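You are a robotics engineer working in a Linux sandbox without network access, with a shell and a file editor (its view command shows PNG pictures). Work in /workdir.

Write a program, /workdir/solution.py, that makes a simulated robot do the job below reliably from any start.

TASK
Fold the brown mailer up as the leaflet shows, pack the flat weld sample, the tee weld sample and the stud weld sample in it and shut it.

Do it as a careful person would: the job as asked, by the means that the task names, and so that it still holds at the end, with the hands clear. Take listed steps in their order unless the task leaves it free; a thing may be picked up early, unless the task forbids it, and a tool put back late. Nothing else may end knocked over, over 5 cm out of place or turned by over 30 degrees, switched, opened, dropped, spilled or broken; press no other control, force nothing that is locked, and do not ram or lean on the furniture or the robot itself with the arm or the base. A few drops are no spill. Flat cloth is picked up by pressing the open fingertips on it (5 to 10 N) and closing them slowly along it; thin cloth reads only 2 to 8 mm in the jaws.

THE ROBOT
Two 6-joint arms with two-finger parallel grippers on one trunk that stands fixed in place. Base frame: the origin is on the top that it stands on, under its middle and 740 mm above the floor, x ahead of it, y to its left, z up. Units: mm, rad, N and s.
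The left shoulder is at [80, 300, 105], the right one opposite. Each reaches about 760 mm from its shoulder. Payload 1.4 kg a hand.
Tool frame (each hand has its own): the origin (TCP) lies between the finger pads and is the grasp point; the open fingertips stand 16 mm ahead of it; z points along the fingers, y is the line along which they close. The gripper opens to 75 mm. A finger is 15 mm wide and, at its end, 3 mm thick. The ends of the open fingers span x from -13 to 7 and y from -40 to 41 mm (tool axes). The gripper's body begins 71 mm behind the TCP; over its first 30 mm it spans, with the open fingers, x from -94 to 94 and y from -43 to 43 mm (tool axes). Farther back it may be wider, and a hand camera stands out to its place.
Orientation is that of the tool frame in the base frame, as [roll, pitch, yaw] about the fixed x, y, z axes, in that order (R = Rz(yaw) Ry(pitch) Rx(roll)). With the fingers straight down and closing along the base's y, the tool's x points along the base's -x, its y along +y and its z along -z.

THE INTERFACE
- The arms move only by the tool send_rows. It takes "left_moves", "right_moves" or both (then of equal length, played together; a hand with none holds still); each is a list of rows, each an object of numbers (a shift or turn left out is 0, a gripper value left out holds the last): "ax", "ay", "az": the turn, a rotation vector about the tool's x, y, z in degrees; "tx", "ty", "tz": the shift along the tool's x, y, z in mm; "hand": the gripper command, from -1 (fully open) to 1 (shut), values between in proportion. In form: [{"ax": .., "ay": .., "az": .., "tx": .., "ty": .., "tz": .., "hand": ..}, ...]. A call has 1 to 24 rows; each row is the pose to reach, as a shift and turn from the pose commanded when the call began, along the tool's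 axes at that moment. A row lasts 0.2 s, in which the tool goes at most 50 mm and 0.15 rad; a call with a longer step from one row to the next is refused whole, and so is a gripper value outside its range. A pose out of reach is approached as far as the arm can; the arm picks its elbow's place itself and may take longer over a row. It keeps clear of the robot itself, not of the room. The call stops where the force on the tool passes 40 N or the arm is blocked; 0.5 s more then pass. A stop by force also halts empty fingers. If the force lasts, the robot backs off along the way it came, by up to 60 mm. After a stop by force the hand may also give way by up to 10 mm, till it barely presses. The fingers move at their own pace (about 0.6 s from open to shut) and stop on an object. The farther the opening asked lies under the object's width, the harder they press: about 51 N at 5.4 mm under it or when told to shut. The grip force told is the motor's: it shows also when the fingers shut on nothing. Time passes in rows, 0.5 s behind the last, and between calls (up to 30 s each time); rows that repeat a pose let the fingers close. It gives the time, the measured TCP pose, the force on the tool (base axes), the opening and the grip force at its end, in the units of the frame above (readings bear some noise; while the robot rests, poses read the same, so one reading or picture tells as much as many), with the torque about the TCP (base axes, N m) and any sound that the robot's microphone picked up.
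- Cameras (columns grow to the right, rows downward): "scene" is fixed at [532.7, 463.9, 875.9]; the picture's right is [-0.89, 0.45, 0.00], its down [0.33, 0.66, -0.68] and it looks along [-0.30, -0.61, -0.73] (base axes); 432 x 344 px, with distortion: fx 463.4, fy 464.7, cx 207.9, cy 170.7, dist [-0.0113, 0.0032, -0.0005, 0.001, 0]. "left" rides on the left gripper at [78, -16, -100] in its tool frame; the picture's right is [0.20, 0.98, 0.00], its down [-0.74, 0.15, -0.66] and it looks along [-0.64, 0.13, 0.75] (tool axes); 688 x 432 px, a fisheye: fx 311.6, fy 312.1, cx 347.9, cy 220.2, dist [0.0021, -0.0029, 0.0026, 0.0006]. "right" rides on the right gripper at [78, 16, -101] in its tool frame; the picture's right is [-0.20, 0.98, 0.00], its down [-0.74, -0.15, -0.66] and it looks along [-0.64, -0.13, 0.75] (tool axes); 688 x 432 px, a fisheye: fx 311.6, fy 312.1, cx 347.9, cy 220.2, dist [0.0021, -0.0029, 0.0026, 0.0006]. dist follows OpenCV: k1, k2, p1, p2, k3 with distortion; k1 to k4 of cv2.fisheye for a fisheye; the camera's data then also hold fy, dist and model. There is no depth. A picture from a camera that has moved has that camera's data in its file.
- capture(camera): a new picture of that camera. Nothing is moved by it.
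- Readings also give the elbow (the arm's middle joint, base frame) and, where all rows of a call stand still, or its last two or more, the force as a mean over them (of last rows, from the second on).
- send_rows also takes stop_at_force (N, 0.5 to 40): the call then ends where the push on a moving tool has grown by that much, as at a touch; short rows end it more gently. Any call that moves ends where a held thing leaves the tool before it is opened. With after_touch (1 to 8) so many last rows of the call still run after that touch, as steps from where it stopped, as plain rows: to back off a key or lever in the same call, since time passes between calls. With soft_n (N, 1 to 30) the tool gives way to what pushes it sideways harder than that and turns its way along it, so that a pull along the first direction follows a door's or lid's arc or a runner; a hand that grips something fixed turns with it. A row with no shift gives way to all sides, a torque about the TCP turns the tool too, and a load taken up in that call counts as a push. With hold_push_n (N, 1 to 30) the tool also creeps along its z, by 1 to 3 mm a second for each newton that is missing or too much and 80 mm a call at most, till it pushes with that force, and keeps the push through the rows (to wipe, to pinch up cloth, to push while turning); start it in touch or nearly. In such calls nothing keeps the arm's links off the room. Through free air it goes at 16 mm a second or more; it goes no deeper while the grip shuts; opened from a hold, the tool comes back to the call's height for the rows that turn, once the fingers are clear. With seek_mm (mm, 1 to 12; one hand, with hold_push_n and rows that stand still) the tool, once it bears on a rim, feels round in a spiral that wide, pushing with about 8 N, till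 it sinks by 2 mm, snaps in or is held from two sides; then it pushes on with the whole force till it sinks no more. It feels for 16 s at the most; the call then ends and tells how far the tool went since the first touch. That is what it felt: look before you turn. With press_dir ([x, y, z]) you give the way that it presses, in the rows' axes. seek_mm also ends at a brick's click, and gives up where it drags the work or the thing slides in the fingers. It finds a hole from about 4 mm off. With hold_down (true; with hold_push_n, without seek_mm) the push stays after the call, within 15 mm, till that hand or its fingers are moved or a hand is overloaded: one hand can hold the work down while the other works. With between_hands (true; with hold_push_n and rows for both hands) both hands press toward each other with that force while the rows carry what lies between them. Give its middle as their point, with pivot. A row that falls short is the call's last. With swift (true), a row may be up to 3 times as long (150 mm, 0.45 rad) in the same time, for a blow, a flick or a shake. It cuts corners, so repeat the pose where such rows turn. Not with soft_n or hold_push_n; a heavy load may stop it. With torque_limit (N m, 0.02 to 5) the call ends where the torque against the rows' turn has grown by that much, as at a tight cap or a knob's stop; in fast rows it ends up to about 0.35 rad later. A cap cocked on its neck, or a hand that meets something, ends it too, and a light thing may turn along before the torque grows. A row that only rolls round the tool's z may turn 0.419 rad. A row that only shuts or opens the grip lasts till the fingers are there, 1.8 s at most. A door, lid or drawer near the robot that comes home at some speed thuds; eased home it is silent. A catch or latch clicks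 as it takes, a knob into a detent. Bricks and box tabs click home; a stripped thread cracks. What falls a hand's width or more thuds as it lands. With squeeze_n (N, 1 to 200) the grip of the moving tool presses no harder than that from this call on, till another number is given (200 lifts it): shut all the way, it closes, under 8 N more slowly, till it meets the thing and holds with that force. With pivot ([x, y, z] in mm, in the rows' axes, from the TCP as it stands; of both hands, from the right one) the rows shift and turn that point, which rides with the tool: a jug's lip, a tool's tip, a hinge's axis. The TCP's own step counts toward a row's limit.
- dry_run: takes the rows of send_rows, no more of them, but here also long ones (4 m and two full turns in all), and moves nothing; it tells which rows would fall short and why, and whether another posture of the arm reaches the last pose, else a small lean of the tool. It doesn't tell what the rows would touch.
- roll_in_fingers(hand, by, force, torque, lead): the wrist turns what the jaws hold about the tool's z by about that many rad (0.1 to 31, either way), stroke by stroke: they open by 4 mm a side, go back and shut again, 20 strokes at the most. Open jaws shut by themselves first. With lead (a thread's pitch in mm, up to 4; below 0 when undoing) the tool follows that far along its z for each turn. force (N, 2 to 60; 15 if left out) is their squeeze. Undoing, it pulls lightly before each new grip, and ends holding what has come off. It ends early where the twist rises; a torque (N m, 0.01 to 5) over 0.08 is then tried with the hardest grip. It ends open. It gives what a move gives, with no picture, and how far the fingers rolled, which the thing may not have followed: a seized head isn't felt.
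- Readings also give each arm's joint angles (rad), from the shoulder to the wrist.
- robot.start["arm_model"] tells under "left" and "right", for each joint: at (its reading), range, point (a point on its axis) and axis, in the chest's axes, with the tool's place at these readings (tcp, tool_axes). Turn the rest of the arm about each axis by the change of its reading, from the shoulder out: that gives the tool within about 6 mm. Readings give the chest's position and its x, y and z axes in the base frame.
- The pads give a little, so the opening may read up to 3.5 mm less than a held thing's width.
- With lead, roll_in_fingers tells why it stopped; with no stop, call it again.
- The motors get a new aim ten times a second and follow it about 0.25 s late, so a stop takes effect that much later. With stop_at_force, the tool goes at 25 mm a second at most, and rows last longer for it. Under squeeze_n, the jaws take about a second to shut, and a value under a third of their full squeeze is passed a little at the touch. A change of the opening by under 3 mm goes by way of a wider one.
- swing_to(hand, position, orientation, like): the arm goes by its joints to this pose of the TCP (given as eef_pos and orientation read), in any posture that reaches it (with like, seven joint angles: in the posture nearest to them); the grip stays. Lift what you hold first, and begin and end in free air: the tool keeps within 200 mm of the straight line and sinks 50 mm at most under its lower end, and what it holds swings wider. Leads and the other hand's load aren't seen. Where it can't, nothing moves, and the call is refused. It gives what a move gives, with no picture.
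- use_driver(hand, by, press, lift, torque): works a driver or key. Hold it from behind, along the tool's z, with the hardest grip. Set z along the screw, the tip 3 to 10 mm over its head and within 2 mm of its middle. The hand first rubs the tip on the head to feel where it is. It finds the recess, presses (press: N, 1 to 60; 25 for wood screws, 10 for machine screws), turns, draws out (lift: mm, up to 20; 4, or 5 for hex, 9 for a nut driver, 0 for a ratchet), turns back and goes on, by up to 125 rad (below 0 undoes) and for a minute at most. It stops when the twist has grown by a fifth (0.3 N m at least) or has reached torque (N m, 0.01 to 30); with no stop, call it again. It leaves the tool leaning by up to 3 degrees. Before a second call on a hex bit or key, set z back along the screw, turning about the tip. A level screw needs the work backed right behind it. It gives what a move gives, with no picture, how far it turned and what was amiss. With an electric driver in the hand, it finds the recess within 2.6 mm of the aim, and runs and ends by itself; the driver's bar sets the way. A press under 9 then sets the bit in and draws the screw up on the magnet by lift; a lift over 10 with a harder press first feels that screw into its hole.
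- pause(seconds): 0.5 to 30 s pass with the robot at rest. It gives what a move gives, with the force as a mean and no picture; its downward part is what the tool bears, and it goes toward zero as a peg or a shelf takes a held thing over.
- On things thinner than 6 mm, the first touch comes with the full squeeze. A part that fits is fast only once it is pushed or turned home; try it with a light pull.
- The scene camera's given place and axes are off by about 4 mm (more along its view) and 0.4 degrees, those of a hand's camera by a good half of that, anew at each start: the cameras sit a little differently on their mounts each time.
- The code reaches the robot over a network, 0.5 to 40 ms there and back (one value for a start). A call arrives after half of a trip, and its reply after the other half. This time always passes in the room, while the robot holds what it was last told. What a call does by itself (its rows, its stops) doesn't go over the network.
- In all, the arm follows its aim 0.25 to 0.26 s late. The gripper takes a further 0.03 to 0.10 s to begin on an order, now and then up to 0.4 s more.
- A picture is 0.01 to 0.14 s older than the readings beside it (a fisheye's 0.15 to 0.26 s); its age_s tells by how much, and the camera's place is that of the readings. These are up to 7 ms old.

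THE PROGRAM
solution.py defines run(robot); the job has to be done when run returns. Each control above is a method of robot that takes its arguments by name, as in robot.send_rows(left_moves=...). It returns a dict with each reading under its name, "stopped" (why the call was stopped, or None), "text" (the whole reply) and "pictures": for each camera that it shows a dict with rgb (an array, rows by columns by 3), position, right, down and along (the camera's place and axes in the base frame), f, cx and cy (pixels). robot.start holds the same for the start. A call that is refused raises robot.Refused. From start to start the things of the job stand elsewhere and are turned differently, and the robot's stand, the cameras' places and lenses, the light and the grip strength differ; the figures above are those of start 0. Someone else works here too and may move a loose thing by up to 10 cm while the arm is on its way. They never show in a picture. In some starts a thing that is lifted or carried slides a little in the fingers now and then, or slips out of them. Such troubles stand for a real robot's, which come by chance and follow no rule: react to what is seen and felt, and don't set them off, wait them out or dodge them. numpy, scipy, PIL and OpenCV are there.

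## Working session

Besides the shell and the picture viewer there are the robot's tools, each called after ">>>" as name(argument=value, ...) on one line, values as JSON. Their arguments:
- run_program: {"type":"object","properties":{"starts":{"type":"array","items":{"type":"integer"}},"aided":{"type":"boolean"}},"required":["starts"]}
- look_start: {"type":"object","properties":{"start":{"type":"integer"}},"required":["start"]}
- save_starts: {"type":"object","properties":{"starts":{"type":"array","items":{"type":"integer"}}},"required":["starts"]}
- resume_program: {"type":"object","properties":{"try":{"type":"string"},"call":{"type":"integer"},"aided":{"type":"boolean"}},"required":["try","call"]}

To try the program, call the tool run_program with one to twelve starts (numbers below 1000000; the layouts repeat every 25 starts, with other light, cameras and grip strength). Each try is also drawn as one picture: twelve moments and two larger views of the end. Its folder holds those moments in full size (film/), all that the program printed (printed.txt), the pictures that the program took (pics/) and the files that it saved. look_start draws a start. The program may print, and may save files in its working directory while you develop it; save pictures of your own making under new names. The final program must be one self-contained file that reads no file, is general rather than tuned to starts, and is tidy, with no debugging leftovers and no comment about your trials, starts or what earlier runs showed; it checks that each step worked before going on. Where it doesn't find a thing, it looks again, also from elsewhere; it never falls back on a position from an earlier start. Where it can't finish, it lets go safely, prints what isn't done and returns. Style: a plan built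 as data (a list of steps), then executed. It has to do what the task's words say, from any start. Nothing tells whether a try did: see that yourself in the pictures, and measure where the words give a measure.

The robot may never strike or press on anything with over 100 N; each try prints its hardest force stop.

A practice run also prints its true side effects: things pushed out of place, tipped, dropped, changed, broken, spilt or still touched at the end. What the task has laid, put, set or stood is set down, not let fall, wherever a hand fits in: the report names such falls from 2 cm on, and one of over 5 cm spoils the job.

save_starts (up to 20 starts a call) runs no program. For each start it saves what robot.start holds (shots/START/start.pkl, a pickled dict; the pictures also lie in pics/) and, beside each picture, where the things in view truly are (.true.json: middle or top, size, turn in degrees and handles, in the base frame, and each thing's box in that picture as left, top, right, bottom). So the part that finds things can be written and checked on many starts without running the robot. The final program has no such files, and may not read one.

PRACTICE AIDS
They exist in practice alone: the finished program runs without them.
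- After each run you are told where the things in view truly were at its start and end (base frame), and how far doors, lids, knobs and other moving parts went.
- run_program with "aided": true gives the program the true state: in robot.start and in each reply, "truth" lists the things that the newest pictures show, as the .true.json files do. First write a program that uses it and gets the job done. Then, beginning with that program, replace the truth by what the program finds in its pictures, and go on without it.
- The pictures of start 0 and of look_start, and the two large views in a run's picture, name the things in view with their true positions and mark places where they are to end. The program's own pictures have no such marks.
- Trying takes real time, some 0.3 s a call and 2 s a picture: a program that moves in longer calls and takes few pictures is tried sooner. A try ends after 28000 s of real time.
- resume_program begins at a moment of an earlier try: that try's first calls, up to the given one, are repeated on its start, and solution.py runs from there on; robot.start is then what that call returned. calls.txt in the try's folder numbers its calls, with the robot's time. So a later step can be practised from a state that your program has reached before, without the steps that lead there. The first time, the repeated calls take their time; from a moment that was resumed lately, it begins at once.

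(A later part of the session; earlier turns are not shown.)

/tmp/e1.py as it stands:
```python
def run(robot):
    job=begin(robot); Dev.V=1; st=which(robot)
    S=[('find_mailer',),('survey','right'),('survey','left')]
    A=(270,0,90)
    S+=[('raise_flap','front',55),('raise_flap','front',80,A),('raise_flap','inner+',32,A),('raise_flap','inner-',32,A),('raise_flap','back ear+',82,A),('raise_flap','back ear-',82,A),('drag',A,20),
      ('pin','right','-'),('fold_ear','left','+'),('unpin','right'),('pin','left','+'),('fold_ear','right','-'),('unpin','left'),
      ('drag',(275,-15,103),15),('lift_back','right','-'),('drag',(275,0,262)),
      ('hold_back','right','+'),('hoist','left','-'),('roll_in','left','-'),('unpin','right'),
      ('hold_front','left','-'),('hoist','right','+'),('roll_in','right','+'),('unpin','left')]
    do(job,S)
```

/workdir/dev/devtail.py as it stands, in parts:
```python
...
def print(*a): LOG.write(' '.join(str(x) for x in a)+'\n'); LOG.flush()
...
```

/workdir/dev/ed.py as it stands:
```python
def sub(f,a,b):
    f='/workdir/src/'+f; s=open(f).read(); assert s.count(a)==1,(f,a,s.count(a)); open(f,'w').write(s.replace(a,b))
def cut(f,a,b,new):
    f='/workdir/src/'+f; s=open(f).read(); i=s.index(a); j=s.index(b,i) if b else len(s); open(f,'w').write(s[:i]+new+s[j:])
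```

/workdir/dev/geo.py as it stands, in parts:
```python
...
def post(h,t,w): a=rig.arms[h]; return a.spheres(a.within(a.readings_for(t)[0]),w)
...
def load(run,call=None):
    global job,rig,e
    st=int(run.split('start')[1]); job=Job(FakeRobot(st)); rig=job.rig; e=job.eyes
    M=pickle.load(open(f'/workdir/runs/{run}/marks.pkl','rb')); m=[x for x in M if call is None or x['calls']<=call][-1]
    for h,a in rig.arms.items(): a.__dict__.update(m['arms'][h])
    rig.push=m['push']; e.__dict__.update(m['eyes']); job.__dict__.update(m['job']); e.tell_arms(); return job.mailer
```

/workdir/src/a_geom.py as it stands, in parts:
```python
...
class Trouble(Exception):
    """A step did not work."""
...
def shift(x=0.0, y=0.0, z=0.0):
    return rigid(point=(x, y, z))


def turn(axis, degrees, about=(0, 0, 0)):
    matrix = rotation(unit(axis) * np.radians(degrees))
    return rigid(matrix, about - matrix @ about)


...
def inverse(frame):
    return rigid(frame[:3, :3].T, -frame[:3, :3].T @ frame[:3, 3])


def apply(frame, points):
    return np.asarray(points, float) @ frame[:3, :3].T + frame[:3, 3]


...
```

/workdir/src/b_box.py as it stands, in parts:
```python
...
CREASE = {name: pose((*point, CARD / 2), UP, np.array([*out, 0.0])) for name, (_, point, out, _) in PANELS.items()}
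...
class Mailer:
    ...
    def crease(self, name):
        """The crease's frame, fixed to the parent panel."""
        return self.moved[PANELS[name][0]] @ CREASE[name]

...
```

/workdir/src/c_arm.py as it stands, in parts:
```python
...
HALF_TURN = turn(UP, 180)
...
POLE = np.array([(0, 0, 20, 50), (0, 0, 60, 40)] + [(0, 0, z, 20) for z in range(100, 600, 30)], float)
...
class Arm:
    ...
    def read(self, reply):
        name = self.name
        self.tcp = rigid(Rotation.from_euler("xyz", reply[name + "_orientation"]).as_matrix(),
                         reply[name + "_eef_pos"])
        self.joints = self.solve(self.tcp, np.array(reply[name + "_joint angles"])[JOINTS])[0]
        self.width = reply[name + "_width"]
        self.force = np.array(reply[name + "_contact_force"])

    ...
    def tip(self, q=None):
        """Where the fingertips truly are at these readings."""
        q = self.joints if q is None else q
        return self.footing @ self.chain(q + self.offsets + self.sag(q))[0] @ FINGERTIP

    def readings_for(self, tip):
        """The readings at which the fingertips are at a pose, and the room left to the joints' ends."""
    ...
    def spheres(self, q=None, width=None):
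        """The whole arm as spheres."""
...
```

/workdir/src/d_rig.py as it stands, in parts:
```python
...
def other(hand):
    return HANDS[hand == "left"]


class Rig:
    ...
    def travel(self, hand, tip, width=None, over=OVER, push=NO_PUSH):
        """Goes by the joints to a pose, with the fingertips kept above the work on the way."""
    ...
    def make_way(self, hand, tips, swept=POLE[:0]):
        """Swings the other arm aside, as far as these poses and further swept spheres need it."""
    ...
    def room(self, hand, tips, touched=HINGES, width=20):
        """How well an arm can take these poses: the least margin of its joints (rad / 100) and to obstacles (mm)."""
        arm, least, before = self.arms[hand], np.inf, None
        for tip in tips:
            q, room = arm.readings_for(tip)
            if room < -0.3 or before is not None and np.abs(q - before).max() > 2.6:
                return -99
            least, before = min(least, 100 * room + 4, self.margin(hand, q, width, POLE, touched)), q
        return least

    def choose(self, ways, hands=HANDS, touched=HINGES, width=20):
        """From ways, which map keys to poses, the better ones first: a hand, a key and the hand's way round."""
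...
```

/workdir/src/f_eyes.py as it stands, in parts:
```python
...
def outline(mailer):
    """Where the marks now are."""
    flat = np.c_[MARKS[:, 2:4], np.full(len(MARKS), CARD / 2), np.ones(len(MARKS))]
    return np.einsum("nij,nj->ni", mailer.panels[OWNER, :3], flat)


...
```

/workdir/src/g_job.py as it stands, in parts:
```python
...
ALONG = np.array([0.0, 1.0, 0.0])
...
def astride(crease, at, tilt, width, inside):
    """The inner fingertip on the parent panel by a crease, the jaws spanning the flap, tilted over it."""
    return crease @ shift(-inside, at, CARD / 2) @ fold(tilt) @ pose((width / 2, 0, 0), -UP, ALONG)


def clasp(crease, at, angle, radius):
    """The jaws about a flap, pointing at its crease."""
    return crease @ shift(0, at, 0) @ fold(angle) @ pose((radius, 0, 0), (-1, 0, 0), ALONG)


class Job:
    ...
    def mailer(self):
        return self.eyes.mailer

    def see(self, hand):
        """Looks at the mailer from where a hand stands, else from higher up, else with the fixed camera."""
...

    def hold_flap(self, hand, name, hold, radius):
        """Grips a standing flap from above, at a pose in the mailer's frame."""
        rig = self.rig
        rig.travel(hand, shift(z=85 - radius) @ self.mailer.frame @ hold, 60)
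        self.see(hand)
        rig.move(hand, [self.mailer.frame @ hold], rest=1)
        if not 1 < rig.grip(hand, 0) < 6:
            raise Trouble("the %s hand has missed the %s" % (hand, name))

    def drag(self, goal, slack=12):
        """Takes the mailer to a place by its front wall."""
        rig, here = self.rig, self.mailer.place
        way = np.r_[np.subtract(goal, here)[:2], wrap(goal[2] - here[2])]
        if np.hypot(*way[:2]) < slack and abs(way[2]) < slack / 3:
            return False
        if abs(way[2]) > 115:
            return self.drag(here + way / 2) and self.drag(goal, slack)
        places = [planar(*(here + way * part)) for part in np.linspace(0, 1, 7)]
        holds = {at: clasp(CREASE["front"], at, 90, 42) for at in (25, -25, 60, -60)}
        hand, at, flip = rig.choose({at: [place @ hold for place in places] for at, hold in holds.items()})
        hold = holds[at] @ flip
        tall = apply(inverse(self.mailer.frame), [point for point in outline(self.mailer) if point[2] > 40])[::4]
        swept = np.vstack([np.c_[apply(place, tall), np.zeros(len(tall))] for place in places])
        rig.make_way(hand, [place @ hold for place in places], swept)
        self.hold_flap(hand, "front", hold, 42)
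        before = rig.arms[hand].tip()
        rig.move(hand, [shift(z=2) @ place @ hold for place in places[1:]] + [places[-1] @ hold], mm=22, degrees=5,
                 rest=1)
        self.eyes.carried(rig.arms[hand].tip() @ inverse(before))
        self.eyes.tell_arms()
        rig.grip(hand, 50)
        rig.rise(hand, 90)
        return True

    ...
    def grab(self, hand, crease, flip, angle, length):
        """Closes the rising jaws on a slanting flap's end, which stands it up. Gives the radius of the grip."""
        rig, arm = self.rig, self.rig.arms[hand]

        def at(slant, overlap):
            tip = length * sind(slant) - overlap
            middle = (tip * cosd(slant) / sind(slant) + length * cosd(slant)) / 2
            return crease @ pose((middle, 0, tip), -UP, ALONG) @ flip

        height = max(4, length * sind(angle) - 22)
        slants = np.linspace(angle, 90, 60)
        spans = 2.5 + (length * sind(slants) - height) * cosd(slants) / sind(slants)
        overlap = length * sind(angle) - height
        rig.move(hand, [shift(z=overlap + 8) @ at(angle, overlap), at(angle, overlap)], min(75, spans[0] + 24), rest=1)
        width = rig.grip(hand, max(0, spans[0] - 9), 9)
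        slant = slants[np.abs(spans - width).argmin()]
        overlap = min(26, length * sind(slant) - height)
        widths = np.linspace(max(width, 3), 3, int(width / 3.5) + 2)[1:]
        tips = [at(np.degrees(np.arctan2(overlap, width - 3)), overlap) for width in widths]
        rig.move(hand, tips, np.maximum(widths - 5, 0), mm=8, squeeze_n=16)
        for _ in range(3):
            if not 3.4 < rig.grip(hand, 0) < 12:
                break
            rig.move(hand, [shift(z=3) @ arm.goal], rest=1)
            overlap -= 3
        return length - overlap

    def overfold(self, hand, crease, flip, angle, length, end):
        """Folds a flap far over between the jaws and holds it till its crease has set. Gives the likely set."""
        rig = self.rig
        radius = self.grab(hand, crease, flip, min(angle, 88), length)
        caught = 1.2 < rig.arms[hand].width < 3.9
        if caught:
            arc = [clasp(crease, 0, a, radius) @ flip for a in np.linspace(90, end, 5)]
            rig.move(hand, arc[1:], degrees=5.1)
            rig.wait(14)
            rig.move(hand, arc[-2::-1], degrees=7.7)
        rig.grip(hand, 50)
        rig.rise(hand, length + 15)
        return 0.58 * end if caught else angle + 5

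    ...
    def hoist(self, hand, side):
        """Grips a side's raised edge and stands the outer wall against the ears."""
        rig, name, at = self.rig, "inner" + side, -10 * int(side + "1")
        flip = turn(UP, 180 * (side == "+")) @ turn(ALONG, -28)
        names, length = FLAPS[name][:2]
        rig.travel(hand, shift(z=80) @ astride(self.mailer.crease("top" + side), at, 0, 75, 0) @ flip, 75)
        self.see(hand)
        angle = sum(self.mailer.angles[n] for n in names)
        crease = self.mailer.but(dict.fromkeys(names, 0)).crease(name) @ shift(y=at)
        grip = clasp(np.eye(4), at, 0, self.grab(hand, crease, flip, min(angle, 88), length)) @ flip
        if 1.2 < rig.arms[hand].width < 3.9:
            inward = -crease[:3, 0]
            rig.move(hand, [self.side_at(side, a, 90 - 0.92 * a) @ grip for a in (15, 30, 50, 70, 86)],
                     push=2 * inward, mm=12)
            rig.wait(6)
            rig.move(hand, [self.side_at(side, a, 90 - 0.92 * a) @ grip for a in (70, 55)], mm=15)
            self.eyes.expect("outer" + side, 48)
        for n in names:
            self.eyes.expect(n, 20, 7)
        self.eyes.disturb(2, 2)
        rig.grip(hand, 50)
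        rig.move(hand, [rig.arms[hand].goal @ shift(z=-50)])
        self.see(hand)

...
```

```bash
cd /workdir; cat > dev/s <<'E'
#!/bin/bash
# s [pattern-from] : summary of the newest runs, and the tail of each log
n=$(ls /workdir/runs | tail -1 | cut -c1-3)
for d in /workdir/runs/${n}_*; do echo "--- $(basename $d)"; if [ -n "$1" ]; then tail -$1 $d/log.txt | sed 's/  */ /g' | cut -c1-150; else grep -E "^==|TROUB|STOP|FAILED|GAP" $d/log.txt | sed 's/  */ /g'| cut -c1-120; fi; tail -6 $d/printed.txt; done
E
chmod +x dev/s; dev/s
```

```text
--- 035_start15
== 2 ('find_mailer',) t=1
== 16 ('survey', 'right') t=21
== 29 ('survey', 'left') t=40
== 83 ('raise_flap', 'front', 55) t=143
== 83 ('raise_flap', 'front', 80) t=143
117 r 189,34,1 e -5,0,0 F -6,1,16 w64.4 STOP row 3 (row 3: the arm would meet the robot's body; short by 8.0 mm and 0.03
119 r 177,34,14 e 7,1,-13 F -6,2,15 w53.5 STOP row 1 (row 1: the arm would meet the robot's body; short by 3.0 mm and 0.
120 r 171,34,22 e 13,1,-21 F -6,1,15 w53.5 STOP row 2 (row 2: the arm would meet the robot's body; short by 5.0 mm and 0
122 r 184,35,1 e 0,0,0 F -4,2,15 w52.1 STOP row 1 (row 1: the arm would meet the robot's body; short by 7.0 mm and 0.035
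133 r 188,34,1 e -2,9,3 F -4,0,5 w62.4 STOP row 1 (row 1: the arm would meet the robot's body; short by 4.0 mm and 0.017
135 r 174,34,13 e 13,8,-7 F 1,0,7 w44.9 STOP row 1 (row 1: the arm would meet the robot's body; short by 3.0 mm and 0.05
136 r 169,34,19 e 17,8,-13 F 4,1,9 w44.9 STOP row 2 (row 2: the arm would meet the robot's body; short by 5.0 mm and 0.0
138 r 186,42,6 e 0,0,0 F -3,1,7 w44.9 STOP row 1 (row 1: the arm would meet the robot's body; short by 7.0 mm and 0.035 
== 173 ('raise_flap', 'inner+', 32) t=296
183 l -186,35,11 e 4,3,6 F 11,1,2 w67.7 STOP row 1 (row 1: the arm would meet the robot's body; short by 6.0 mm and 0.01
184 l -186,35,4 e 4,3,13 F 11,2,3 w67.7 STOP row 1 (row 1: the arm would meet the robot's body; short by 7.0 mm and 0.0 
185 l -186,35,1 e 4,3,16 F 11,1,3 w67.7 STOP row 1 (row 1: the arm would meet the robot's body; short by 11.0 mm and 0.0
186 l -182,38,17 e -6,-1,-1 F 10,1,1 w43.6 GAP9 
187 l -172,35,10 e -17,1,5 F -9,-2,5 w41.9 STOP row 1 (row 1: the arm would meet the robot's body; short by 4.0 mm and 0
188 l -189,36,15 e 0,0,0 F -9,-1,5 w41.9 STOP row 1 (row 1: the arm would meet the robot's body; short by 8.0 mm and 0.0
194 l -187,37,11 e 4,1,8 F -1,0,6 w68.0 STOP row 2 (row 2: the arm would meet the robot's body; short by 9.0 mm and 0.01
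195 l -187,37,4 e 4,1,14 F 4,0,4 w67.7 STOP row 1 (row 1: the arm would meet the robot's body; short by 6.0 mm and 0.017
196 l -187,37,1 e 4,1,17 F 3,0,4 w67.7 STOP row 1 (row 1: the arm would meet the robot's body; short by 10.0 mm and 0.03
198 l -173,37,11 e 2,4,-4 F -9,-1,2 w41.9 STOP row 3 (row 3: the arm would meet the robot's body; short by 8.0 mm and 0.
199 l -171,41,7 e 0,0,0 F -9,-1,1 w41.9 STOP row 1 (row 1: the arm would meet the robot's body; short by 8.0 mm and 0.03
205 l -186,38,12 e -3,5,5 F 10,2,1 w68.3 STOP row 2 (row 2: the arm would meet the robot's body; short by 4.0 mm and 0.0
206 l -186,38,4 e -3,4,11 F -1,0,4 w68.3 STOP row 1 (row 1: the arm would meet the robot's body; short by 6.0 mm and 0.0
207 l -186,38,1 e -3,4,14 F 0,-1,4 w68.3 STOP row 1 (row 1: the arm would meet the robot's body; short by 13.0 mm and 0.
208 l -189,41,16 e -4,0,-1 F 6,0,0 w41.6 GAP9 
209 l -171,38,10 e -22,4,5 F 6,1,0 w41.2 GAP9 STOP row 1 (row 1: the arm would meet the robot's body; short by 6.0 mm an
210 l -194,42,15 e 0,0,0 F 7,1,1 w41.2 GAP9 STOP row 1 (row 1: the arm would meet the robot's body; short by 7.0 mm and 
216 l -186,37,11 e 2,1,9 F 11,2,3 w67.7 STOP row 2 (row 2: the arm would meet the robot's body; short by 8.0 mm and 0.01
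217 l -186,37,4 e 2,1,15 F 12,2,2 w67.7 STOP row 1 (row 1: the arm would meet the robot's body; short by 8.0 mm and 0.01
218 l -186,37,1 e 2,1,18 F 11,2,2 w67.7 STOP row 1 (row 1: the arm would meet the robot's body; short by 10.0 mm and 0.0
220 l -173,37,10 e -3,6,-3 F -8,0,3 w45.2 STOP row 4 (row 4: the arm would meet the robot's body; short by 11.0 mm and 0
221 l -175,43,7 e 0,0,0 F 5,0,0 w43.2 STOP row 1 (row 1: the arm would meet the robot's body; short by 8.0 mm and 0.035 
227 l -187,35,11 e 0,5,6 F 0,-1,4 w68.0 STOP row 2 (row 2: the arm would meet the robot's body; short by 4.0 mm and 0.0 
228 l -187,35,4 e 0,5,13 F 0,-1,4 w68.0 STOP row 1 (row 1: the arm would meet the robot's body; short by 8.0 mm and 0.01
229 l -187,35,1 e 0,5,16 F 1,-1,5 w68.0 STOP row 1 (row 1: the arm would meet the robot's body; short by 10.0 mm and 0.0
231 l -172,35,10 e -6,6,-3 F -8,-1,2 w41.2 STOP row 3 (row 3: the arm would meet the robot's body; short by 10.0 mm and 
232 l -178,41,7 e 0,0,0 F -8,0,2 w41.2 STOP row 1 (row 1: the arm would meet the robot's body; short by 8.0 mm and 0.035
239 l -186,37,11 e -4,3,1 F 3,0,1 w68.6 STOP row 1 (row 1: the arm would meet the robot's body; short by 4.0 mm and 0.03
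240 l -186,37,4 e -4,3,8 F 2,0,2 w68.6 STOP row 1 (row 1: the arm would meet the robot's body; short by 5.0 mm and 0.017
241 l -186,37,1 e -4,3,11 F 2,0,2 w68.6 STOP row 1 (row 1: the arm would meet the robot's body; short by 12.0 mm and 0.0
243 l -175,34,10 e -9,4,-3 F -8,-1,7 w41.6 M270,14,84 STOP row 4 (row 4: the arm would meet the robot's body; short by 1
244 l -184,38,7 e 0,0,0 F -7,-1,6 w41.6 STOP row 1 (row 1: the arm would meet the robot's body; short by 9.0 mm and 0.03
250 l -187,35,10 e 3,7,2 F 1,0,2 w68.0 STOP row 2 (row 2: the arm would meet the robot's body; short by 8.0 mm and 0.017
251 l -187,35,4 e 2,7,9 F 1,0,3 w68.0 STOP row 1 (row 1: the arm would meet the robot's body; short by 6.0 mm and 0.017 
252 l -187,35,1 e 2,7,11 F 0,0,2 w68.0 STOP row 1 (row 1: the arm would meet the robot's body; short by 11.0 mm and 0.03
TROUBLE the inner- doesn't stay up
== 293 trouble t=470
--- 035_start7
== 2 ('find_mailer',) t=1
== 17 ('survey', 'right') t=24
== 27 ('survey', 'left') t=44
== 74 ('raise_flap', 'front', 55) t=136
TROUBLE the left hand has missed the front
== 80 trouble t=142
```

```bash
cd /workdir; grep -h "would meet" runs/035_start15/log.txt | head -2 | cut -c1-400; grep -E "would meet" -r runs/035_start15/calls.txt | head -2; tail -8 runs/035_start7/log.txt | cut -c1-120
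cat > /tmp/t17.py <<'E'
exec(open('/workdir/dev/geo.py').read())
def worst(a,b):
    d=np.linalg.norm(a[:,None,:3]-b[None,:,:3],axis=2)-a[:,None,3]-b[None,:,3]; i,j=np.unravel_index(d.argmin(),d.shape); return round(d.min()),int(i-len(a)),int(j-len(b)),a[i],b[j]
for call,h,name,at,l in((183,'left','inner-',-32,16),(117,'right','inner+',32,-16)):
    m=load('035_start15',call); c=m.crease(name); O=rig.arms[other(h)].spheres(); print(m.place,np.degrees(rig.arms[h].joints),rig.arms[other(h)].tip()[:3,3])
    for fl in (np.eye(4),HALF_TURN):
        t=astride(c,at,-3,68,2)@turn(ALONG,l)@fl; S=post(h,t,68); print(np.degrees(rig.arms[h].readings_for(t)[0]),worst(S,POLE),worst(S,O))
E
python3 /tmp/t17.py
```

```text
   [('right hand out of reach, approached as far as the arm can', "row 3 (row 3: the arm would meet the robot's body; short by 8.0 mm and 0.035 rad)")]
117 r 189,34,1 e -5,0,0 F -6,1,16 w64.4   STOP row 3 (row 3: the arm would meet the robot's body; short by 8.0 mm and 0.035 rad)
70 l -45,-50,45 e -2,-2,-1 F 4,4,-2 w49.8 M177,182,82 front=68  
74 look l  232/255 d -1,4,0  
== 74 ('raise_flap', 'front', 55) t=136
78 look l  313/336 d -1,4,0  
79 l 30,-64,44 e 3,0,1 F 0,0,2 w59.9 M163,183,82 front=49  
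80 l 28,-78,44 e 2,4,3 F -4,-2,19 w6.4 M150,185,83 front=66  
TROUBLE the left hand has missed the front
== 80 trouble t=142
[263.9  -0.1  83.8] [  84.2   46.2   51.3   75.1  101.9 -103.7] [  79.6 -566.   139.2]
[  84.5   52.3   56.8   66.1  103.1 -104.5] (44, -10, -12, array([ 99.1,  19. , 261.4,  38. ]), array([  0.,   0., 250.,  20.])) (7, -14, -3, array([ 124.6, -263.5,  167.4,   34. ]), array([  69.6, -316.4,  157.1,   36. ]))
[ 74.7  61.2  34.7  76.6 102.8  65.4] (82, -11, -13, array([139.2,  54. , 233. ,  48. ]), array([  0.,   0., 220.,  20.])) (62, -50, -1, array([ 101.3, -192.9,   95.6,   16. ]), array([  69.1, -297.3,   40. ,   45. ]))
[272.5  -0.9  90.9] [ 79.8  57.3  34.1  83.  102.6 -99.4] [ 84.2 567.  139.6]
[ 70.9  66.3  25.3  82.7 103.1  69.1] (89, -11, -13, array([149. , -49. , 211.8,  48. ]), array([  0.,   0., 220.,  20.])) (59, -50, -1, array([125.7, 198.6,  88.1,  16. ]), array([ 77.4, 296.8,  40. ,  45. ]))
[  80.4   60.    42.8   76.   103.2 -100.9] (49, -11, -12, array([104.5, -51.8, 237.2,  48. ]), array([  0.,   0., 250.,  20.])) (18, -14, -3, array([156. , 277.5, 164.7,  34. ]), array([ 76.9, 315.9, 157.4,  36. ]))
```

```bash
cd /workdir; python3 - <<'E'
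exec(open('/workdir/dev/ed.py').read())
f='g_job.py'
cut(f,'    def hold_flap(','    def drag(','')
cut(f,'        holds = {at: clasp','        before = rig.arms','''        holds = {at: clasp(CREASE["front"], at, 90, 38) for at in (25, -25, 48, -48)}
        hand, at, flip = rig.choose({at: [place @ hold for place in places] for at, hold in holds.items()})
        tall = apply(inverse(self.mailer.frame), [point for point in outline(self.mailer) if point[2] > 40])[::4]
        swept = np.vstack([np.c_[apply(place, tall), np.zeros(len(tall))] for place in places])
        rig.make_way(hand, [place @ holds[at] @ flip for place in places], swept)
        rig.travel(hand, shift(z=50) @ places[0] @ holds[at] @ flip, 60)
        self.see(hand)
        radius = self.grab(hand, self.mailer.crease("front") @ shift(y=at), flip, self.mailer.angles["front"], 61)
        if not 1 < rig.arms[hand].width < 4.5:
            raise Trouble("the %s hand has missed the front wall" % hand)
        hold = clasp(CREASE["front"], at, 90, radius) @ flip
''')
sub(f,'''        rig, arm = self.rig, self.rig.arms[hand]

        def at(slant''','''        rig, arm, angle = self.rig, self.rig.arms[hand], min(angle, 88)

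        def at(slant''')
sub(f,"at(angle, overlap)], min(75, spans[0] + 24), rest=1)","at(angle, overlap)],\n                 np.clip(spans[0] + 24, 42, 75), rest=1)")
sub(f,"self.grab(hand, crease, flip, min(angle, 88), length)\n","self.grab(hand, crease, flip, angle, length)\n")
sub(f,"self.grab(hand, crease, flip, min(angle, 88), length))","self.grab(hand, crease, flip, angle, length))")
f='d_rig.py'
sub(f,"        arm, least, before = self.arms[hand], np.inf, None\n","""        arm, least, before = self.arms[hand], np.inf, None
        fixed = np.vstack([POLE, [(*self.arms[other(hand)].points[0][:2], z, 72) for z in (50, 110, 170)]])
""")
sub(f,"q, width, POLE, touched)), q","q, width, fixed, touched)), q")
E
dev/mk2 < /tmp/e1.py; dev/fake2 7 | grep -E "raise|drag|TROU"
```

```text
46 ('raise_flap', 'front', 55) t=95 pics=12 {'gap': 262, 'pole': 74, 'table': -3, 'short': 0}
66 ('raise_flap', 'front', 80) t=132 pics=15 {'gap': 127, 'pole': 60, 'table': 20, 'short': 0}
89 ('raise_flap', 'inner+', 32) t=170 pics=18 {'gap': 161, 'pole': 85, 'table': -13, 'short': 0}
112 ('raise_flap', 'inner-', 32) t=207 pics=21 {'gap': 55, 'pole': 85, 'table': -13, 'short': 0}
149 ('raise_flap', 'back ear+', 82) t=279 pics=25 {'gap': 67, 'pole': 36, 'table': -30, 'short': 0}
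186 ('raise_flap', 'back ear-', 82) t=355 pics=29 {'gap': 65, 'pole': 36, 'table': -30, 'short': 0}
186 ('drag', (270, 0, 90), 20) t=355 pics=29 {'gap': 999, 'pole': 999, 'table': 999, 'short': 0}
231 ('drag', (275, -15, 103), 15) t=452 pics=36 {'gap': 95, 'pole': 155, 'table': 73, 'short': 0}
263 ('drag', (275, 0, 262)) t=514 pics=40 {'gap': 107, 'pole': 116, 'table': 73, 'short': 0}
```

>>> run_program(starts=[7,15], aided=true)

```text
start 7: the program ran to its end; ended at 687 s after 361 calls; force stops 0; side effects: none; picture: runs/036_start7/film.png
truly, at the start (base frame, mm): brown mailer middle [179.0, 184.0, 2.0], turned 84.0 degrees; flat weld sample middle [72.0, 652.0, 9.0], turned 50.0 degrees; brown mailer inside top [175.0, 185.0, 3.0], turned 84.0 degrees; tee weld sample middle [169.0, 505.0, 9.0], turned -8.0 degrees; stud weld sample middle [65.0, 526.0, 11.0], turned 175.0 degrees; brown mailer right front ear middle [271.0, 282.0, 2.0], turned to -0.0 degrees (shut 90.0, open 0.0); brown mailer front wall middle [260.0, 175.0, 2.0], turned to 0.0 degrees (shut 90.0, open 0.0); brown mailer right outer wall middle [192.0, 303.0, 2.0], turned to -0.0 degrees (shut 90.0, open 0.0); brown mailer right wall top middle [195.0, 336.0, 2.0], turned to -0.0 degrees (shut 90.0, open 0.0); brown mailer right inner wall middle [199.0, 369.0, 2.0], turned to -0.0 degrees (shut 90.0, open 0.0); brown mailer left front ear middle [247.0, 69.0, 2.0], turned to -0.0 degrees (shut 90.0, open 0.0); brown mailer right back ear middle [110.0, 300.0, 2.0], turned to 0.0 degrees (shut 90.0, open 0.0); brown mailer back wall middle [97.0, 193.0, 2.0], turned to -0.0 degrees (shut 90.0, open 0.0); brown mailer left outer wall middle [166.0, 66.0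, 2.0], turned to -0.0 degrees (shut 90.0, open 0.0); brown mailer left wall top middle [162.0, 32.0, 2.0], turned to -0.0 degrees (shut 90.0, open 0.0); brown mailer right lid wing middle [28.0, 301.0, 2.0], turned to 0.0 degrees (shut 90.0, open 0.0)
truly, at the end (base frame, mm): brown mailer middle [263.0, -2.0, 11.0], turned -176.0 degrees; flat weld sample middle [72.0, 652.0, 9.0], turned 50.0 degrees; brown mailer inside top [263.0, -6.0, 12.0], turned -176.0 degrees; tee weld sample middle [169.0, 505.0, 9.0], turned -8.0 degrees; stud weld sample middle [65.0, 526.0, 11.0], turned 175.0 degrees; brown mailer front wall middle [260.0, 43.0, 50.0], turned to 88.9 degrees (shut 90.0, open 0.0); brown mailer right front ear middle [177.0, 15.0, 46.0], turned to 91.2 degrees (shut 90.0, open 0.0); brown mailer left front ear middle [346.0, 28.0, 45.0], turned to 89.2 degrees (shut 90.0, open 0.0); brown mailer right back ear middle [183.0, -76.0, 34.0], turned to 89.6 degrees (shut 90.0, open 0.0); brown mailer right outer wall middle [144.0, -11.0, 11.0], turned to 0.2 degrees (shut 90.0, open 0.0); brown mailer back wall middle [269.0, -80.0, 14.0], turned to 35.5 degrees (shut 90.0, open 0.0); brown mailer right wall top middle [110.0, -14.0, 12.0], turned to 0.8 degrees (shut 90.0, open 0.0); brown mailer left back ear middle [354.0, -63.0, 34.0], turned to 87.8 degrees (shut 90.0, open 0.0); brown mailer right inner wall middle [86.0, -19.0, 32.0], turned to 43.1 degrees (shut 90.0, open 0.0); brown mailer left outer wall middle [381.0, 7.0, 11.0], turned to 0.3 degrees (shut 90.0, open 0.0); brown mailer left wall top middle [415.0, 9.0, 11.0], turned to 0.7 degrees (shut 90.0, open 0.0)
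truly, parts that move: brown mailer right front ear turns from 90 (shut) to 0 (open) degrees: -0 at the start, -27 to 152.8 on the way, 91.2 at the end; brown mailer front wall turns from 90 (shut) to 0 (open) degrees: 0 at the start, 0 to 147.7 on the way, 88.9 at the end; brown mailer right outer wall turns from 90 (shut) to 0 (open) degrees: -0 at the start, -0.5 to 2.1 on the way, 0.2 at the end; brown mailer right wall top turns from 90 (shut) to 0 (open) degrees: -0 at the start, -2.2 to 0.9 on the way, 0.8 at the end; brown mailer right inner wall turns from 90 (shut) to 0 (open) degrees: -0 at the start, -0 to 79 on the way, 43.1 at the end; brown mailer left front ear turns from 90 (shut) to 0 (open) degrees: -0 at the start, -27 to 152.5 on the way, 89.2 at the end; brown mailer right back ear turns from 90 (shut) to 0 (open) degrees: 0 at the start, 0 to 151.1 on the way, 89.6 at the end; brown mailer back wall turns from 90 (shut) to 0 (open) degrees: -0 at the start, -0.1 to 71.8 on the way, 35.5 at the end

start 15: the program ran to its end; ended at 711 s after 396 calls; force stops 0; side effects: none; picture: runs/036_start15/film.png
truly, at the start (base frame, mm): brown mailer middle [292.0, 229.0, 2.0], turned 105.0 degrees; flat weld sample middle [313.0, 585.0, 9.0], turned 17.0 degrees; brown mailer inside top [288.0, 228.0, 3.0], turned 105.0 degrees; tee weld sample middle [203.0, 625.0, 9.0], turned -74.0 degrees; stud weld sample middle [-4.0, 506.0, 11.0], turned -16.0 degrees; brown mailer front wall middle [371.0, 251.0, 2.0], turned to 0.0 degrees (shut 90.0, open 0.0); brown mailer right front ear middle [342.0, 354.0, 2.0], turned to -0.0 degrees (shut 90.0, open 0.0); brown mailer right outer wall middle [261.0, 344.0, 2.0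], turned to -0.0 degrees (shut 90.0, open 0.0); brown mailer left front ear middle [398.0, 147.0, 2.0], turned to -0.0 degrees (shut 90.0, open 0.0); brown mailer right wall top middle [252.0, 377.0, 2.0], turned to -0.0 degrees (shut 90.0, open 0.0); brown mailer right inner wall middle [243.0, 408.0, 2.0], turned to -0.0 degrees (shut 90.0, open 0.0); brown mailer left outer wall middle [324.0, 114.0, 2.0], turned to -0.0 degrees (shut 90.0, open 0.0); brown mailer back wall middle [213.0, 207.0, 2.0], turned to -0.0 degrees (shut 90.0, open 0.0); brown mailer right back ear middle [186.0, 312.0, 2.0], turned to 0.0 degrees (shut 90.0, open 0.0); brown mailer left wall top middle [333.0, 82.0, 2.0], turned to -0.0 degrees (shut 90.0, open 0.0); brown mailer left back ear middle [243.0, 104.0, 2.0], turned to 0.0 degrees (shut 90.0, open 0.0)
truly, at the end (base frame, mm): brown mailer middle [273.0, -10.0, 16.0], turned -178.0 degrees; flat weld sample middle [313.0, 585.0, 9.0], turned 17.0 degrees; brown mailer inside top [273.0, -14.0, 16.0], turned -178.0 degrees; tee weld sample middle [203.0, 625.0, 9.0], turned -74.0 degrees; brown mailer front wall middle [271.0, 32.0, 59.0], turned to 88.6 degrees (shut 90.0, open 0.0); brown mailer right front ear middle [187.0, 7.0, 52.0], turned to 90.9 degrees (shut 90.0, open 0.0); brown mailer left front ear middle [356.0, 14.0, 52.0], turned to 91.5 degrees (shut 90.0, open 0.0); brown mailer right outer wall middle [154.0, -15.0, 16.0], turned to 0.0 degrees (shut 90.0, open 0.0); brown mailer right back ear middle [190.0, -83.0, 33.0], turned to 89.4 degrees (shut 90.0, open 0.0); brown mailer back wall middle [276.0, -88.0, 12.0], turned to 36.1 degrees (shut 90.0, open 0.0); brown mailer right wall top middle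 [120.0, -16.0, 16.0], turned to 0.7 degrees (shut 90.0, open 0.0); brown mailer left back ear middle [361.0, -76.0, 33.0], turned to 88.3 degrees (shut 90.0, open 0.0); brown mailer left outer wall middle [392.0, -5.0, 16.0], turned to 0.2 degrees (shut 90.0, open 0.0); brown mailer right inner wall middle [94.0, -23.0, 34.0], turned to 38.2 degrees (shut 90.0, open 0.0); brown mailer left wall top middle [426.0, -4.0, 16.0], turned to 0.7 degrees (shut 90.0, open 0.0); brown mailer left inner wall middle [453.0, -8.0, 33.0], turned to 35.9 degrees (shut 90.0, open 0.0)
truly, parts that move: brown mailer front wall turns from 90 (shut) to 0 (open) degrees: 0 at the start, 0 to 147.8 on the way, 88.6 at the end; brown mailer right front ear turns from 90 (shut) to 0 (open) degrees: -0 at the start, -27.1 to 152.3 on the way, 90.9 at the end; brown mailer right outer wall turns from 90 (shut) to 0 (open) degrees: -0 at the start, -0.2 to 2.7 on the way, 0 at the end; brown mailer left front ear turns from 90 (shut) to 0 (open) degrees: -0 at the start, -27.1 to 153.1 on the way, 91.5 at the end; brown mailer right wall top turns from 90 (shut) to 0 (open) degrees: -0 at the start, -1.8 to 0.8 on the way, 0.7 at the end; brown mailer right inner wall turns from 90 (shut) to 0 (open) degrees: -0 at the start, -0.1 to 71.4 on the way, 38.2 at the end; brown mailer left outer wall turns from 90 (shut) to 0 (open) degrees: -0 at the start, -0.2 to 0.9 on the way, 0.2 at the end; brown mailer back wall turns from 90 (shut) to 0 (open) degrees: -0 at the start, -0.2 to 73 on the way, 36.1 at the end
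```

```bash
cd /workdir; dev/s | head -90
```

```text
--- 036_start15
== 2 ('find_mailer',) t=1
== 16 ('survey', 'right') t=21
== 29 ('survey', 'left') t=40
== 83 ('raise_flap', 'front', 55) t=144
== 83 ('raise_flap', 'front', 80) t=144
== 125 ('raise_flap', 'inner+', 32) t=217
== 155 ('raise_flap', 'inner-', 32) t=268
== 221 ('raise_flap', 'back ear+', 82) t=393
== 296 ('raise_flap', 'back ear-', 82) t=529
== 296 ('drag', (270, 0, 90), 20) t=529
== 305 ('pin', 'right', '-') t=544
== 321 ('fold_ear', 'left', '+') t=581
== 323 ('unpin', 'right') t=583
== 330 ('pin', 'left', '+') t=593
== 345 ('fold_ear', 'right', '-') t=626
== 347 ('unpin', 'left') t=629
== 359 ('drag', (275, -15, 103), 15) t=645
== 376 ('lift_back', 'right', '-') t=680
393 look r FAILED 155/381 d -2,2,0 back:41/36 top+:-3/1 inner+:42/38 t16z16
396 look r FAILED 119/435 d -2,2,0 back:41/36 top+:-3/1 inner+:42/38 t16z16
TROUBLE the mailer isn't where it was
== 396 trouble t=711
--- 036_start7
== 2 ('find_mailer',) t=1
== 17 ('survey', 'right') t=24
== 27 ('survey', 'left') t=44
== 70 ('raise_flap', 'front', 55) t=134
92 l 32,-43,37 e -2,-8,2 F 0,0,1 w49.6 M280,-5,90 front=88 STOP row 1 (row 1: the arm can't take that pose from this pos
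== 96 ('raise_flap', 'front', 80) t=182
== 129 ('raise_flap', 'inner+', 32) t=246
== 161 ('raise_flap', 'inner-', 32) t=307
204 r 75,83,27 e 10,-4,0 F 1,0,-1 w49.6 M268,-5,88 be+=90 STOP row 1 (row 1: the arm can't take that pose from this post
== 208 ('raise_flap', 'back ear+', 82) t=400
== 258 ('raise_flap', 'back ear-', 82) t=500
== 258 ('drag', (270, 0, 90), 20) t=500
== 269 ('pin', 'right', '-') t=517
== 284 ('fold_ear', 'left', '+') t=553
== 286 ('unpin', 'right') t=556
== 294 ('pin', 'left', '+') t=566
== 309 ('fold_ear', 'right', '-') t=600
== 311 ('unpin', 'left') t=603
== 323 ('drag', (275, -15, 103), 15) t=619
== 341 ('lift_back', 'right', '-') t=655
358 look r FAILED 121/362 d -2,5,0 front:85/89 back:38/36 top+:-3/1 inner+:48/43 t11z11
361 look r FAILED 131/411 d -2,5,0 front:85/89 back:38/36 top+:-3/1 inner+:48/43 t11z11
TROUBLE the mailer isn't where it was
== 361 trouble t=687
```

```bash
cd /workdir; tail -26 runs/036_start15/log.txt | sed 's/  */ /g' | cut -c1-130; grep -h "can't take" runs/036_start7/log.txt | head -1 | cut -c1-400; sed -n '/^== 155/,/^== 296/p' runs/036_start15/log.txt | sed 's/  */ /g' | cut -c1-110 | head -70
```

```text
== 347 ('unpin', 'left') t=629
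352 look l 329/404 d -1,2,0 top+:-2/1 inner+:42/38 back ear-:87/89 
357 l 27,-52,40 e 0,0,1 F -6,-2,5 w2.6 M274,-16,102 
== 359 ('drag', (275, -15, 103), 15) t=645
365 look r 336/398 d 0,2,0 
369 r -88,81,28 e 3,0,0 F -4,3,2 w2.0 M273,-12,102 be-=87 
370 r -87,42,38 e 3,-8,-1 F -2,2,13 w2.0 M280,-9,104 back=73 lid=-35 
372 r -86,51,42 e 2,2,1 F 1,-6,1 w2.0 M266,-12,105 back=45 lid=-26 
373 r -81,58,42 e 3,1,1 F 1,-6,1 w30.0 M271,-13,107 back=41 
376 look r 332/416 d 1,1,0 lid:0/-26 
== 376 ('lift_back', 'right', '-') t=680
381 look l 207/314 d -1,1,0 lid:0/-26 top+:-3/1 inner+:42/38 
383 l 26,-53,40 e -1,1,0 F 7,3,0 w2.6 back=38 
386 l 27,-53,40 e -1,0,0 F -5,3,6 w2.6 M273,-8,-178 back=36 
387 l 27,-55,40 e 1,0,-1 F -1,0,0 w50.5 M273,-10,-178 t16z16 
388 l 27,-55,90 e -4,5,-6 F 0,1,-3 w50.5 t16z16 
389 l 27,-55,130 e -4,5,-4 F 0,-1,-2 w50.5 t16z16 
390 l -68,-331,140 e 3,3,-1 F -4,0,3 w50.5 t16z16 
391 r 27,-54,90 e -3,0,4 F 0,1,0 w60.1 t16z16 
392 wait t16z16
393 look r FAILED 155/381 d -2,2,0 back:41/36 top+:-3/1 inner+:42/38 t16z16
394 r 27,-54,140 e -5,-4,-1 F -2,0,-2 w60.1 t16z16 
395 wait t16z16
396 look r FAILED 119/435 d -2,2,0 back:41/36 top+:-3/1 inner+:42/38 t16z16
TROUBLE the mailer isn't where it was
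== 396 trouble t=711
   [('left hand out of reach, approached as far as the arm can', "row 1 (row 1: the arm can't take that pose from this posture; short by 0.0 mm and 0.052 rad)")]
== 155 ('raise_flap', 'inner-', 32) t=268
162 look r 379/419 d 1,1,0 
169 r 104,76,1 e 0,-1,-3 F 4,-1,20 w54.8 M252,7,91 
170 r 96,76,12 e 0,1,-4 F 7,2,18 w52.8 be+=29 
171 r 105,78,17 e -7,0,-8 F 6,1,16 w43.6 M251,-8,89 be+=34 
172 r 98,78,19 e -5,1,-6 F 6,2,17 w43.6 be+=48 
175 r 99,78,19 e -5,-1,-6 F -5,2,10 w30.0 be+=25 
180 look r 350/394 d -1,2,0 
184 r 102,78,1 e 0,-4,-3 F -2,0,17 w51.2 M251,-6,89 
185 r 95,78,14 e -11,-2,-9 F 0,2,17 w25.1 be+=91 
187 r 108,78,19 e 0,-2,-1 F -4,1,9 w74.6 M251,-9,89 be+=47 
191 look r 364/409 d -1,1,0 
196 look l 304/365 d -1,1,0 
198 l 25,-48,40 e 1,-3,-1 F 3,2,0 w3.0 M257,-11,90 front=90 
201 l 26,-48,40 e 1,-3,2 F 2,4,0 w2.3 M274,-2,91 t1z4 
202 l 26,-48,40 e 3,-2,0 F 3,3,-1 w50.5 front=88 
209 look r 393/435 d 0,1,0 
212 r 85,76,23 e 0,1,-1 F 9,-4,0 w2.3 M272,-2,90 be+=89 
214 r 70,75,12 e -2,3,-2 F 0,-1,4 w2.3 M273,-5,91 be+=150 
216 r 73,81,23 e 13,-2,0 F -5,2,0 w2.3 M278,12,91 t1z4 be+=93 
217 r 77,80,23 e 9,-1,0 F 0,1,-1 w50.5 M277,8,91 be+=90 
221 look r 364/438 d -1,1,0 
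== 221 ('raise_flap', 'back ear+', 82) t=393
227 look l 379/428 d -1,1,0 
232 l -102,79,1 e 1,-2,-2 F 1,0,18 w59.4 M278,5,91 
233 l -101,78,13 e 3,-2,-5 F -2,2,14 w43.2 M277,10,91 be-=9 
234 l -92,79,15 e 6,-1,-8 F -5,0,14 w29.0 M277,12,92 
236 l -110,78,23 e 0,-2,0 F 2,1,6 w74.6 M277,15,91 
237 l -113,78,38 e 0,-4,-3 F -1,1,-4 w74.9 M277,18,91 
240 look l 366/407 d -2,1,0 
245 l -103,79,1 e 0,-4,-1 F -1,-1,17 w57.8 M277,15,91 
246 l -102,80,13 e 1,-4,-4 F -6,0,14 w45.9 M276,22,92 be-=33 
247 l -101,81,15 e 4,-2,-5 F -5,0,15 w42.9 M273,31,94 be-=44 
248 l -98,79,18 e 4,-1,-5 F -4,0,19 w42.9 be-=58 
251 l -109,79,30 e 0,-2,-1 F 4,3,11 w73.9 be-=31 
255 look l 375/419 d -2,0,0 
259 look l 310/387 d -1,1,0 
261 l 25,-50,40 e 2,-1,-1 F 2,3,0 w3.0 M276,31,94 
264 l 24,-46,40 e 2,-4,1 F 7,5,0 w2.6 M276,0,91 
270 look l 376/431 d -2,1,0 
276 l -96,79,1 e 10,-2,-2 F -3,-2,21 w23.8 M276,-6,91 be-=68 
277 l -78,79,8 e -1,-1,-3 F -5,1,15 w22.8 be-=99 
279 l -106,79,19 e 0,-1,-1 F 4,1,7 w74.6 M276,0,91 be-=50 
283 look l 382/436 d -2,1,0 
286 l -100,76,16 e 4,5,2 F 9,3,1 w11.9 M274,-6,90 be-=69 
287 l -83,77,23 e -2,4,-2 F -8,-2,0 w2.6 M273,0,91 t1z4 be-=88 
288 l -82,78,23 e -2,3,-1 F 3,2,-2 w2.0 t1z5 
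289 l -69,77,12 e -1,4,-4 F 1,0,3 w2.0 M275,4,90 be-=150 
291 l -68,81,23 e -15,2,0 F 5,2,0 w2.0 M279,-16,90 t2z6 be-=92 
292 l -78,78,23 e -5,3,0 F 3,1,-1 w49.5 M276,-6,90 be-=89 
296 look l 391/453 d -2,1,0 
== 296 ('raise_flap', 'back ear-', 82) t=529
```

```bash
cd /workdir; ls runs/036_start15/film runs/036_start15/pics | tr '\n' ' ' | tail -c 900; grep -n "lid=" runs/036_start7/log.txt | cut -c1-120; dev/mont 2 0.9 runs/036_start15/pics/376_right.png runs/036_start15/pics/381_left.png $(ls runs/036_start15/film/* | tail -2)
```

```text
t.png 107_left.json 107_left.png 120_left.json 120_left.png 137_left.json 137_left.png 152_left.json 152_left.png 156_right.json 156_right.png 174_right.json 174_right.png 186_right.json 186_right.png 194_right.json 194_right.png 214_right.json 214_right.png 226_right.json 226_right.png 231_left.json 231_left.png 245_right.json 245_right.png 259_right.json 259_right.png 265_left.json 265_left.png 279_left.json 279_left.png 296_left.json 296_left.png 300_left.json 300_left.png 312_left.json 312_left.png 325_left.json 325_left.png 340_left.json 340_left.png 345_right.json 345_right.png 352_left.json 352_left.png 366_left.json 366_left.png 371_left.json 371_left.png 379_right.json 379_right.png 392_right.json 392_right.png 399_left.json 399_left.png 412_right.json 412_right.png 424_right.json 424_right.png 429_left.json 429_left.png 442_right.json 442_right.png 445_right.json 445_right.png 140:335 r -86,46,38 e -1,-9,-4 F -1,-6,28 w2.0 M285,-12,103 t2z3 back=72 lid=-34 be-=88  
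142:337 r -83,48,42 e -3,4,-2 F 0,-4,12 w2.0 M262,-17,106 back=48 lid=-28 fe-=89  
153:355 l -88,-320,140 e 11,-2,-2 F -5,0,4 w49.6 t11z11 lid=-34  [ WARN:0@0.009] global loadsave.cpp:275 findDecoder imread_('runs/036_start15/pics/376_right.png'): can't open/read file: check file path/integrity
Traceback (most recent call last):
  File "/workdir/dev/mont", line 6, in <module>
    im=cv2.imread(f); im=cv2.resize(im,None,fx=s,fy=s,interpolation=cv2.INTER_AREA if s<1 else cv2.INTER_CUBIC)
                         ~~~~~~~~~~^^^^^^^^^^^^^^^^^^^^^^^^^^^^^^^^^^^^^^^^^^^^^^^^^^^^^^^^^^^^^^^^^^^^^^^^^^^^
cv2.error: OpenCV(4.12.0) /io/opencv/modules/imgproc/src/resize.cpp:4208: error: (-215:Assertion failed) !ssize.empty() in function 'resize'
```

View /tmp/m.png

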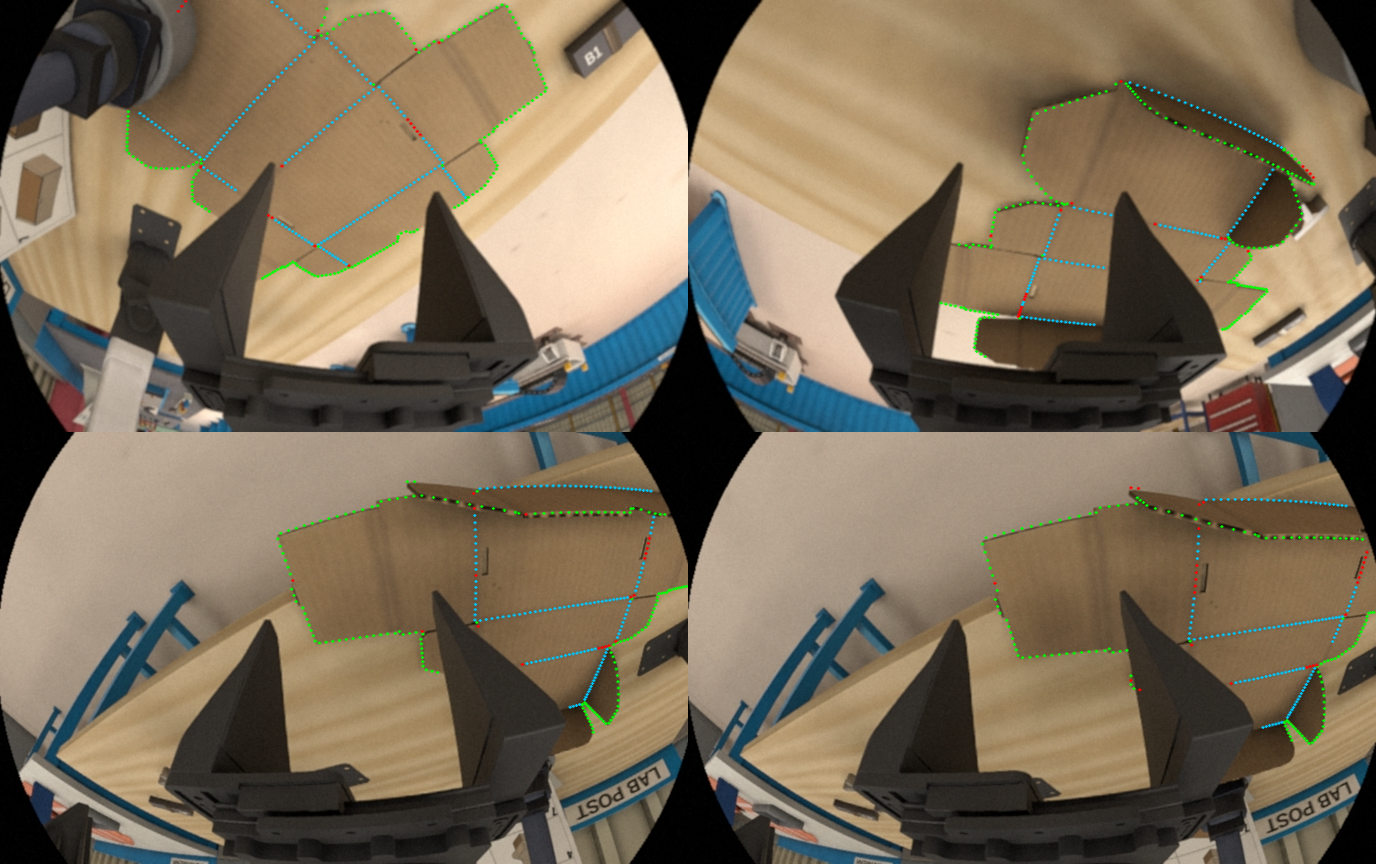

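```bash
cd /workdir; R=runs/036_start15; dev/mont 2 0.8 $R/pics/424_right.png $R/pics/429_left.png $R/pics/442_right.png $(ls $R/film/*.png | tail -1); ls $R/film
```

```text
00_0s.png
01_20s.png
02_61s.png
03_86s.png
04_124s.png
05_163s.png
06_235s.png
07_292s.png
08_406s.png
09_502s.png
10_656s.png
11_711s.png
```

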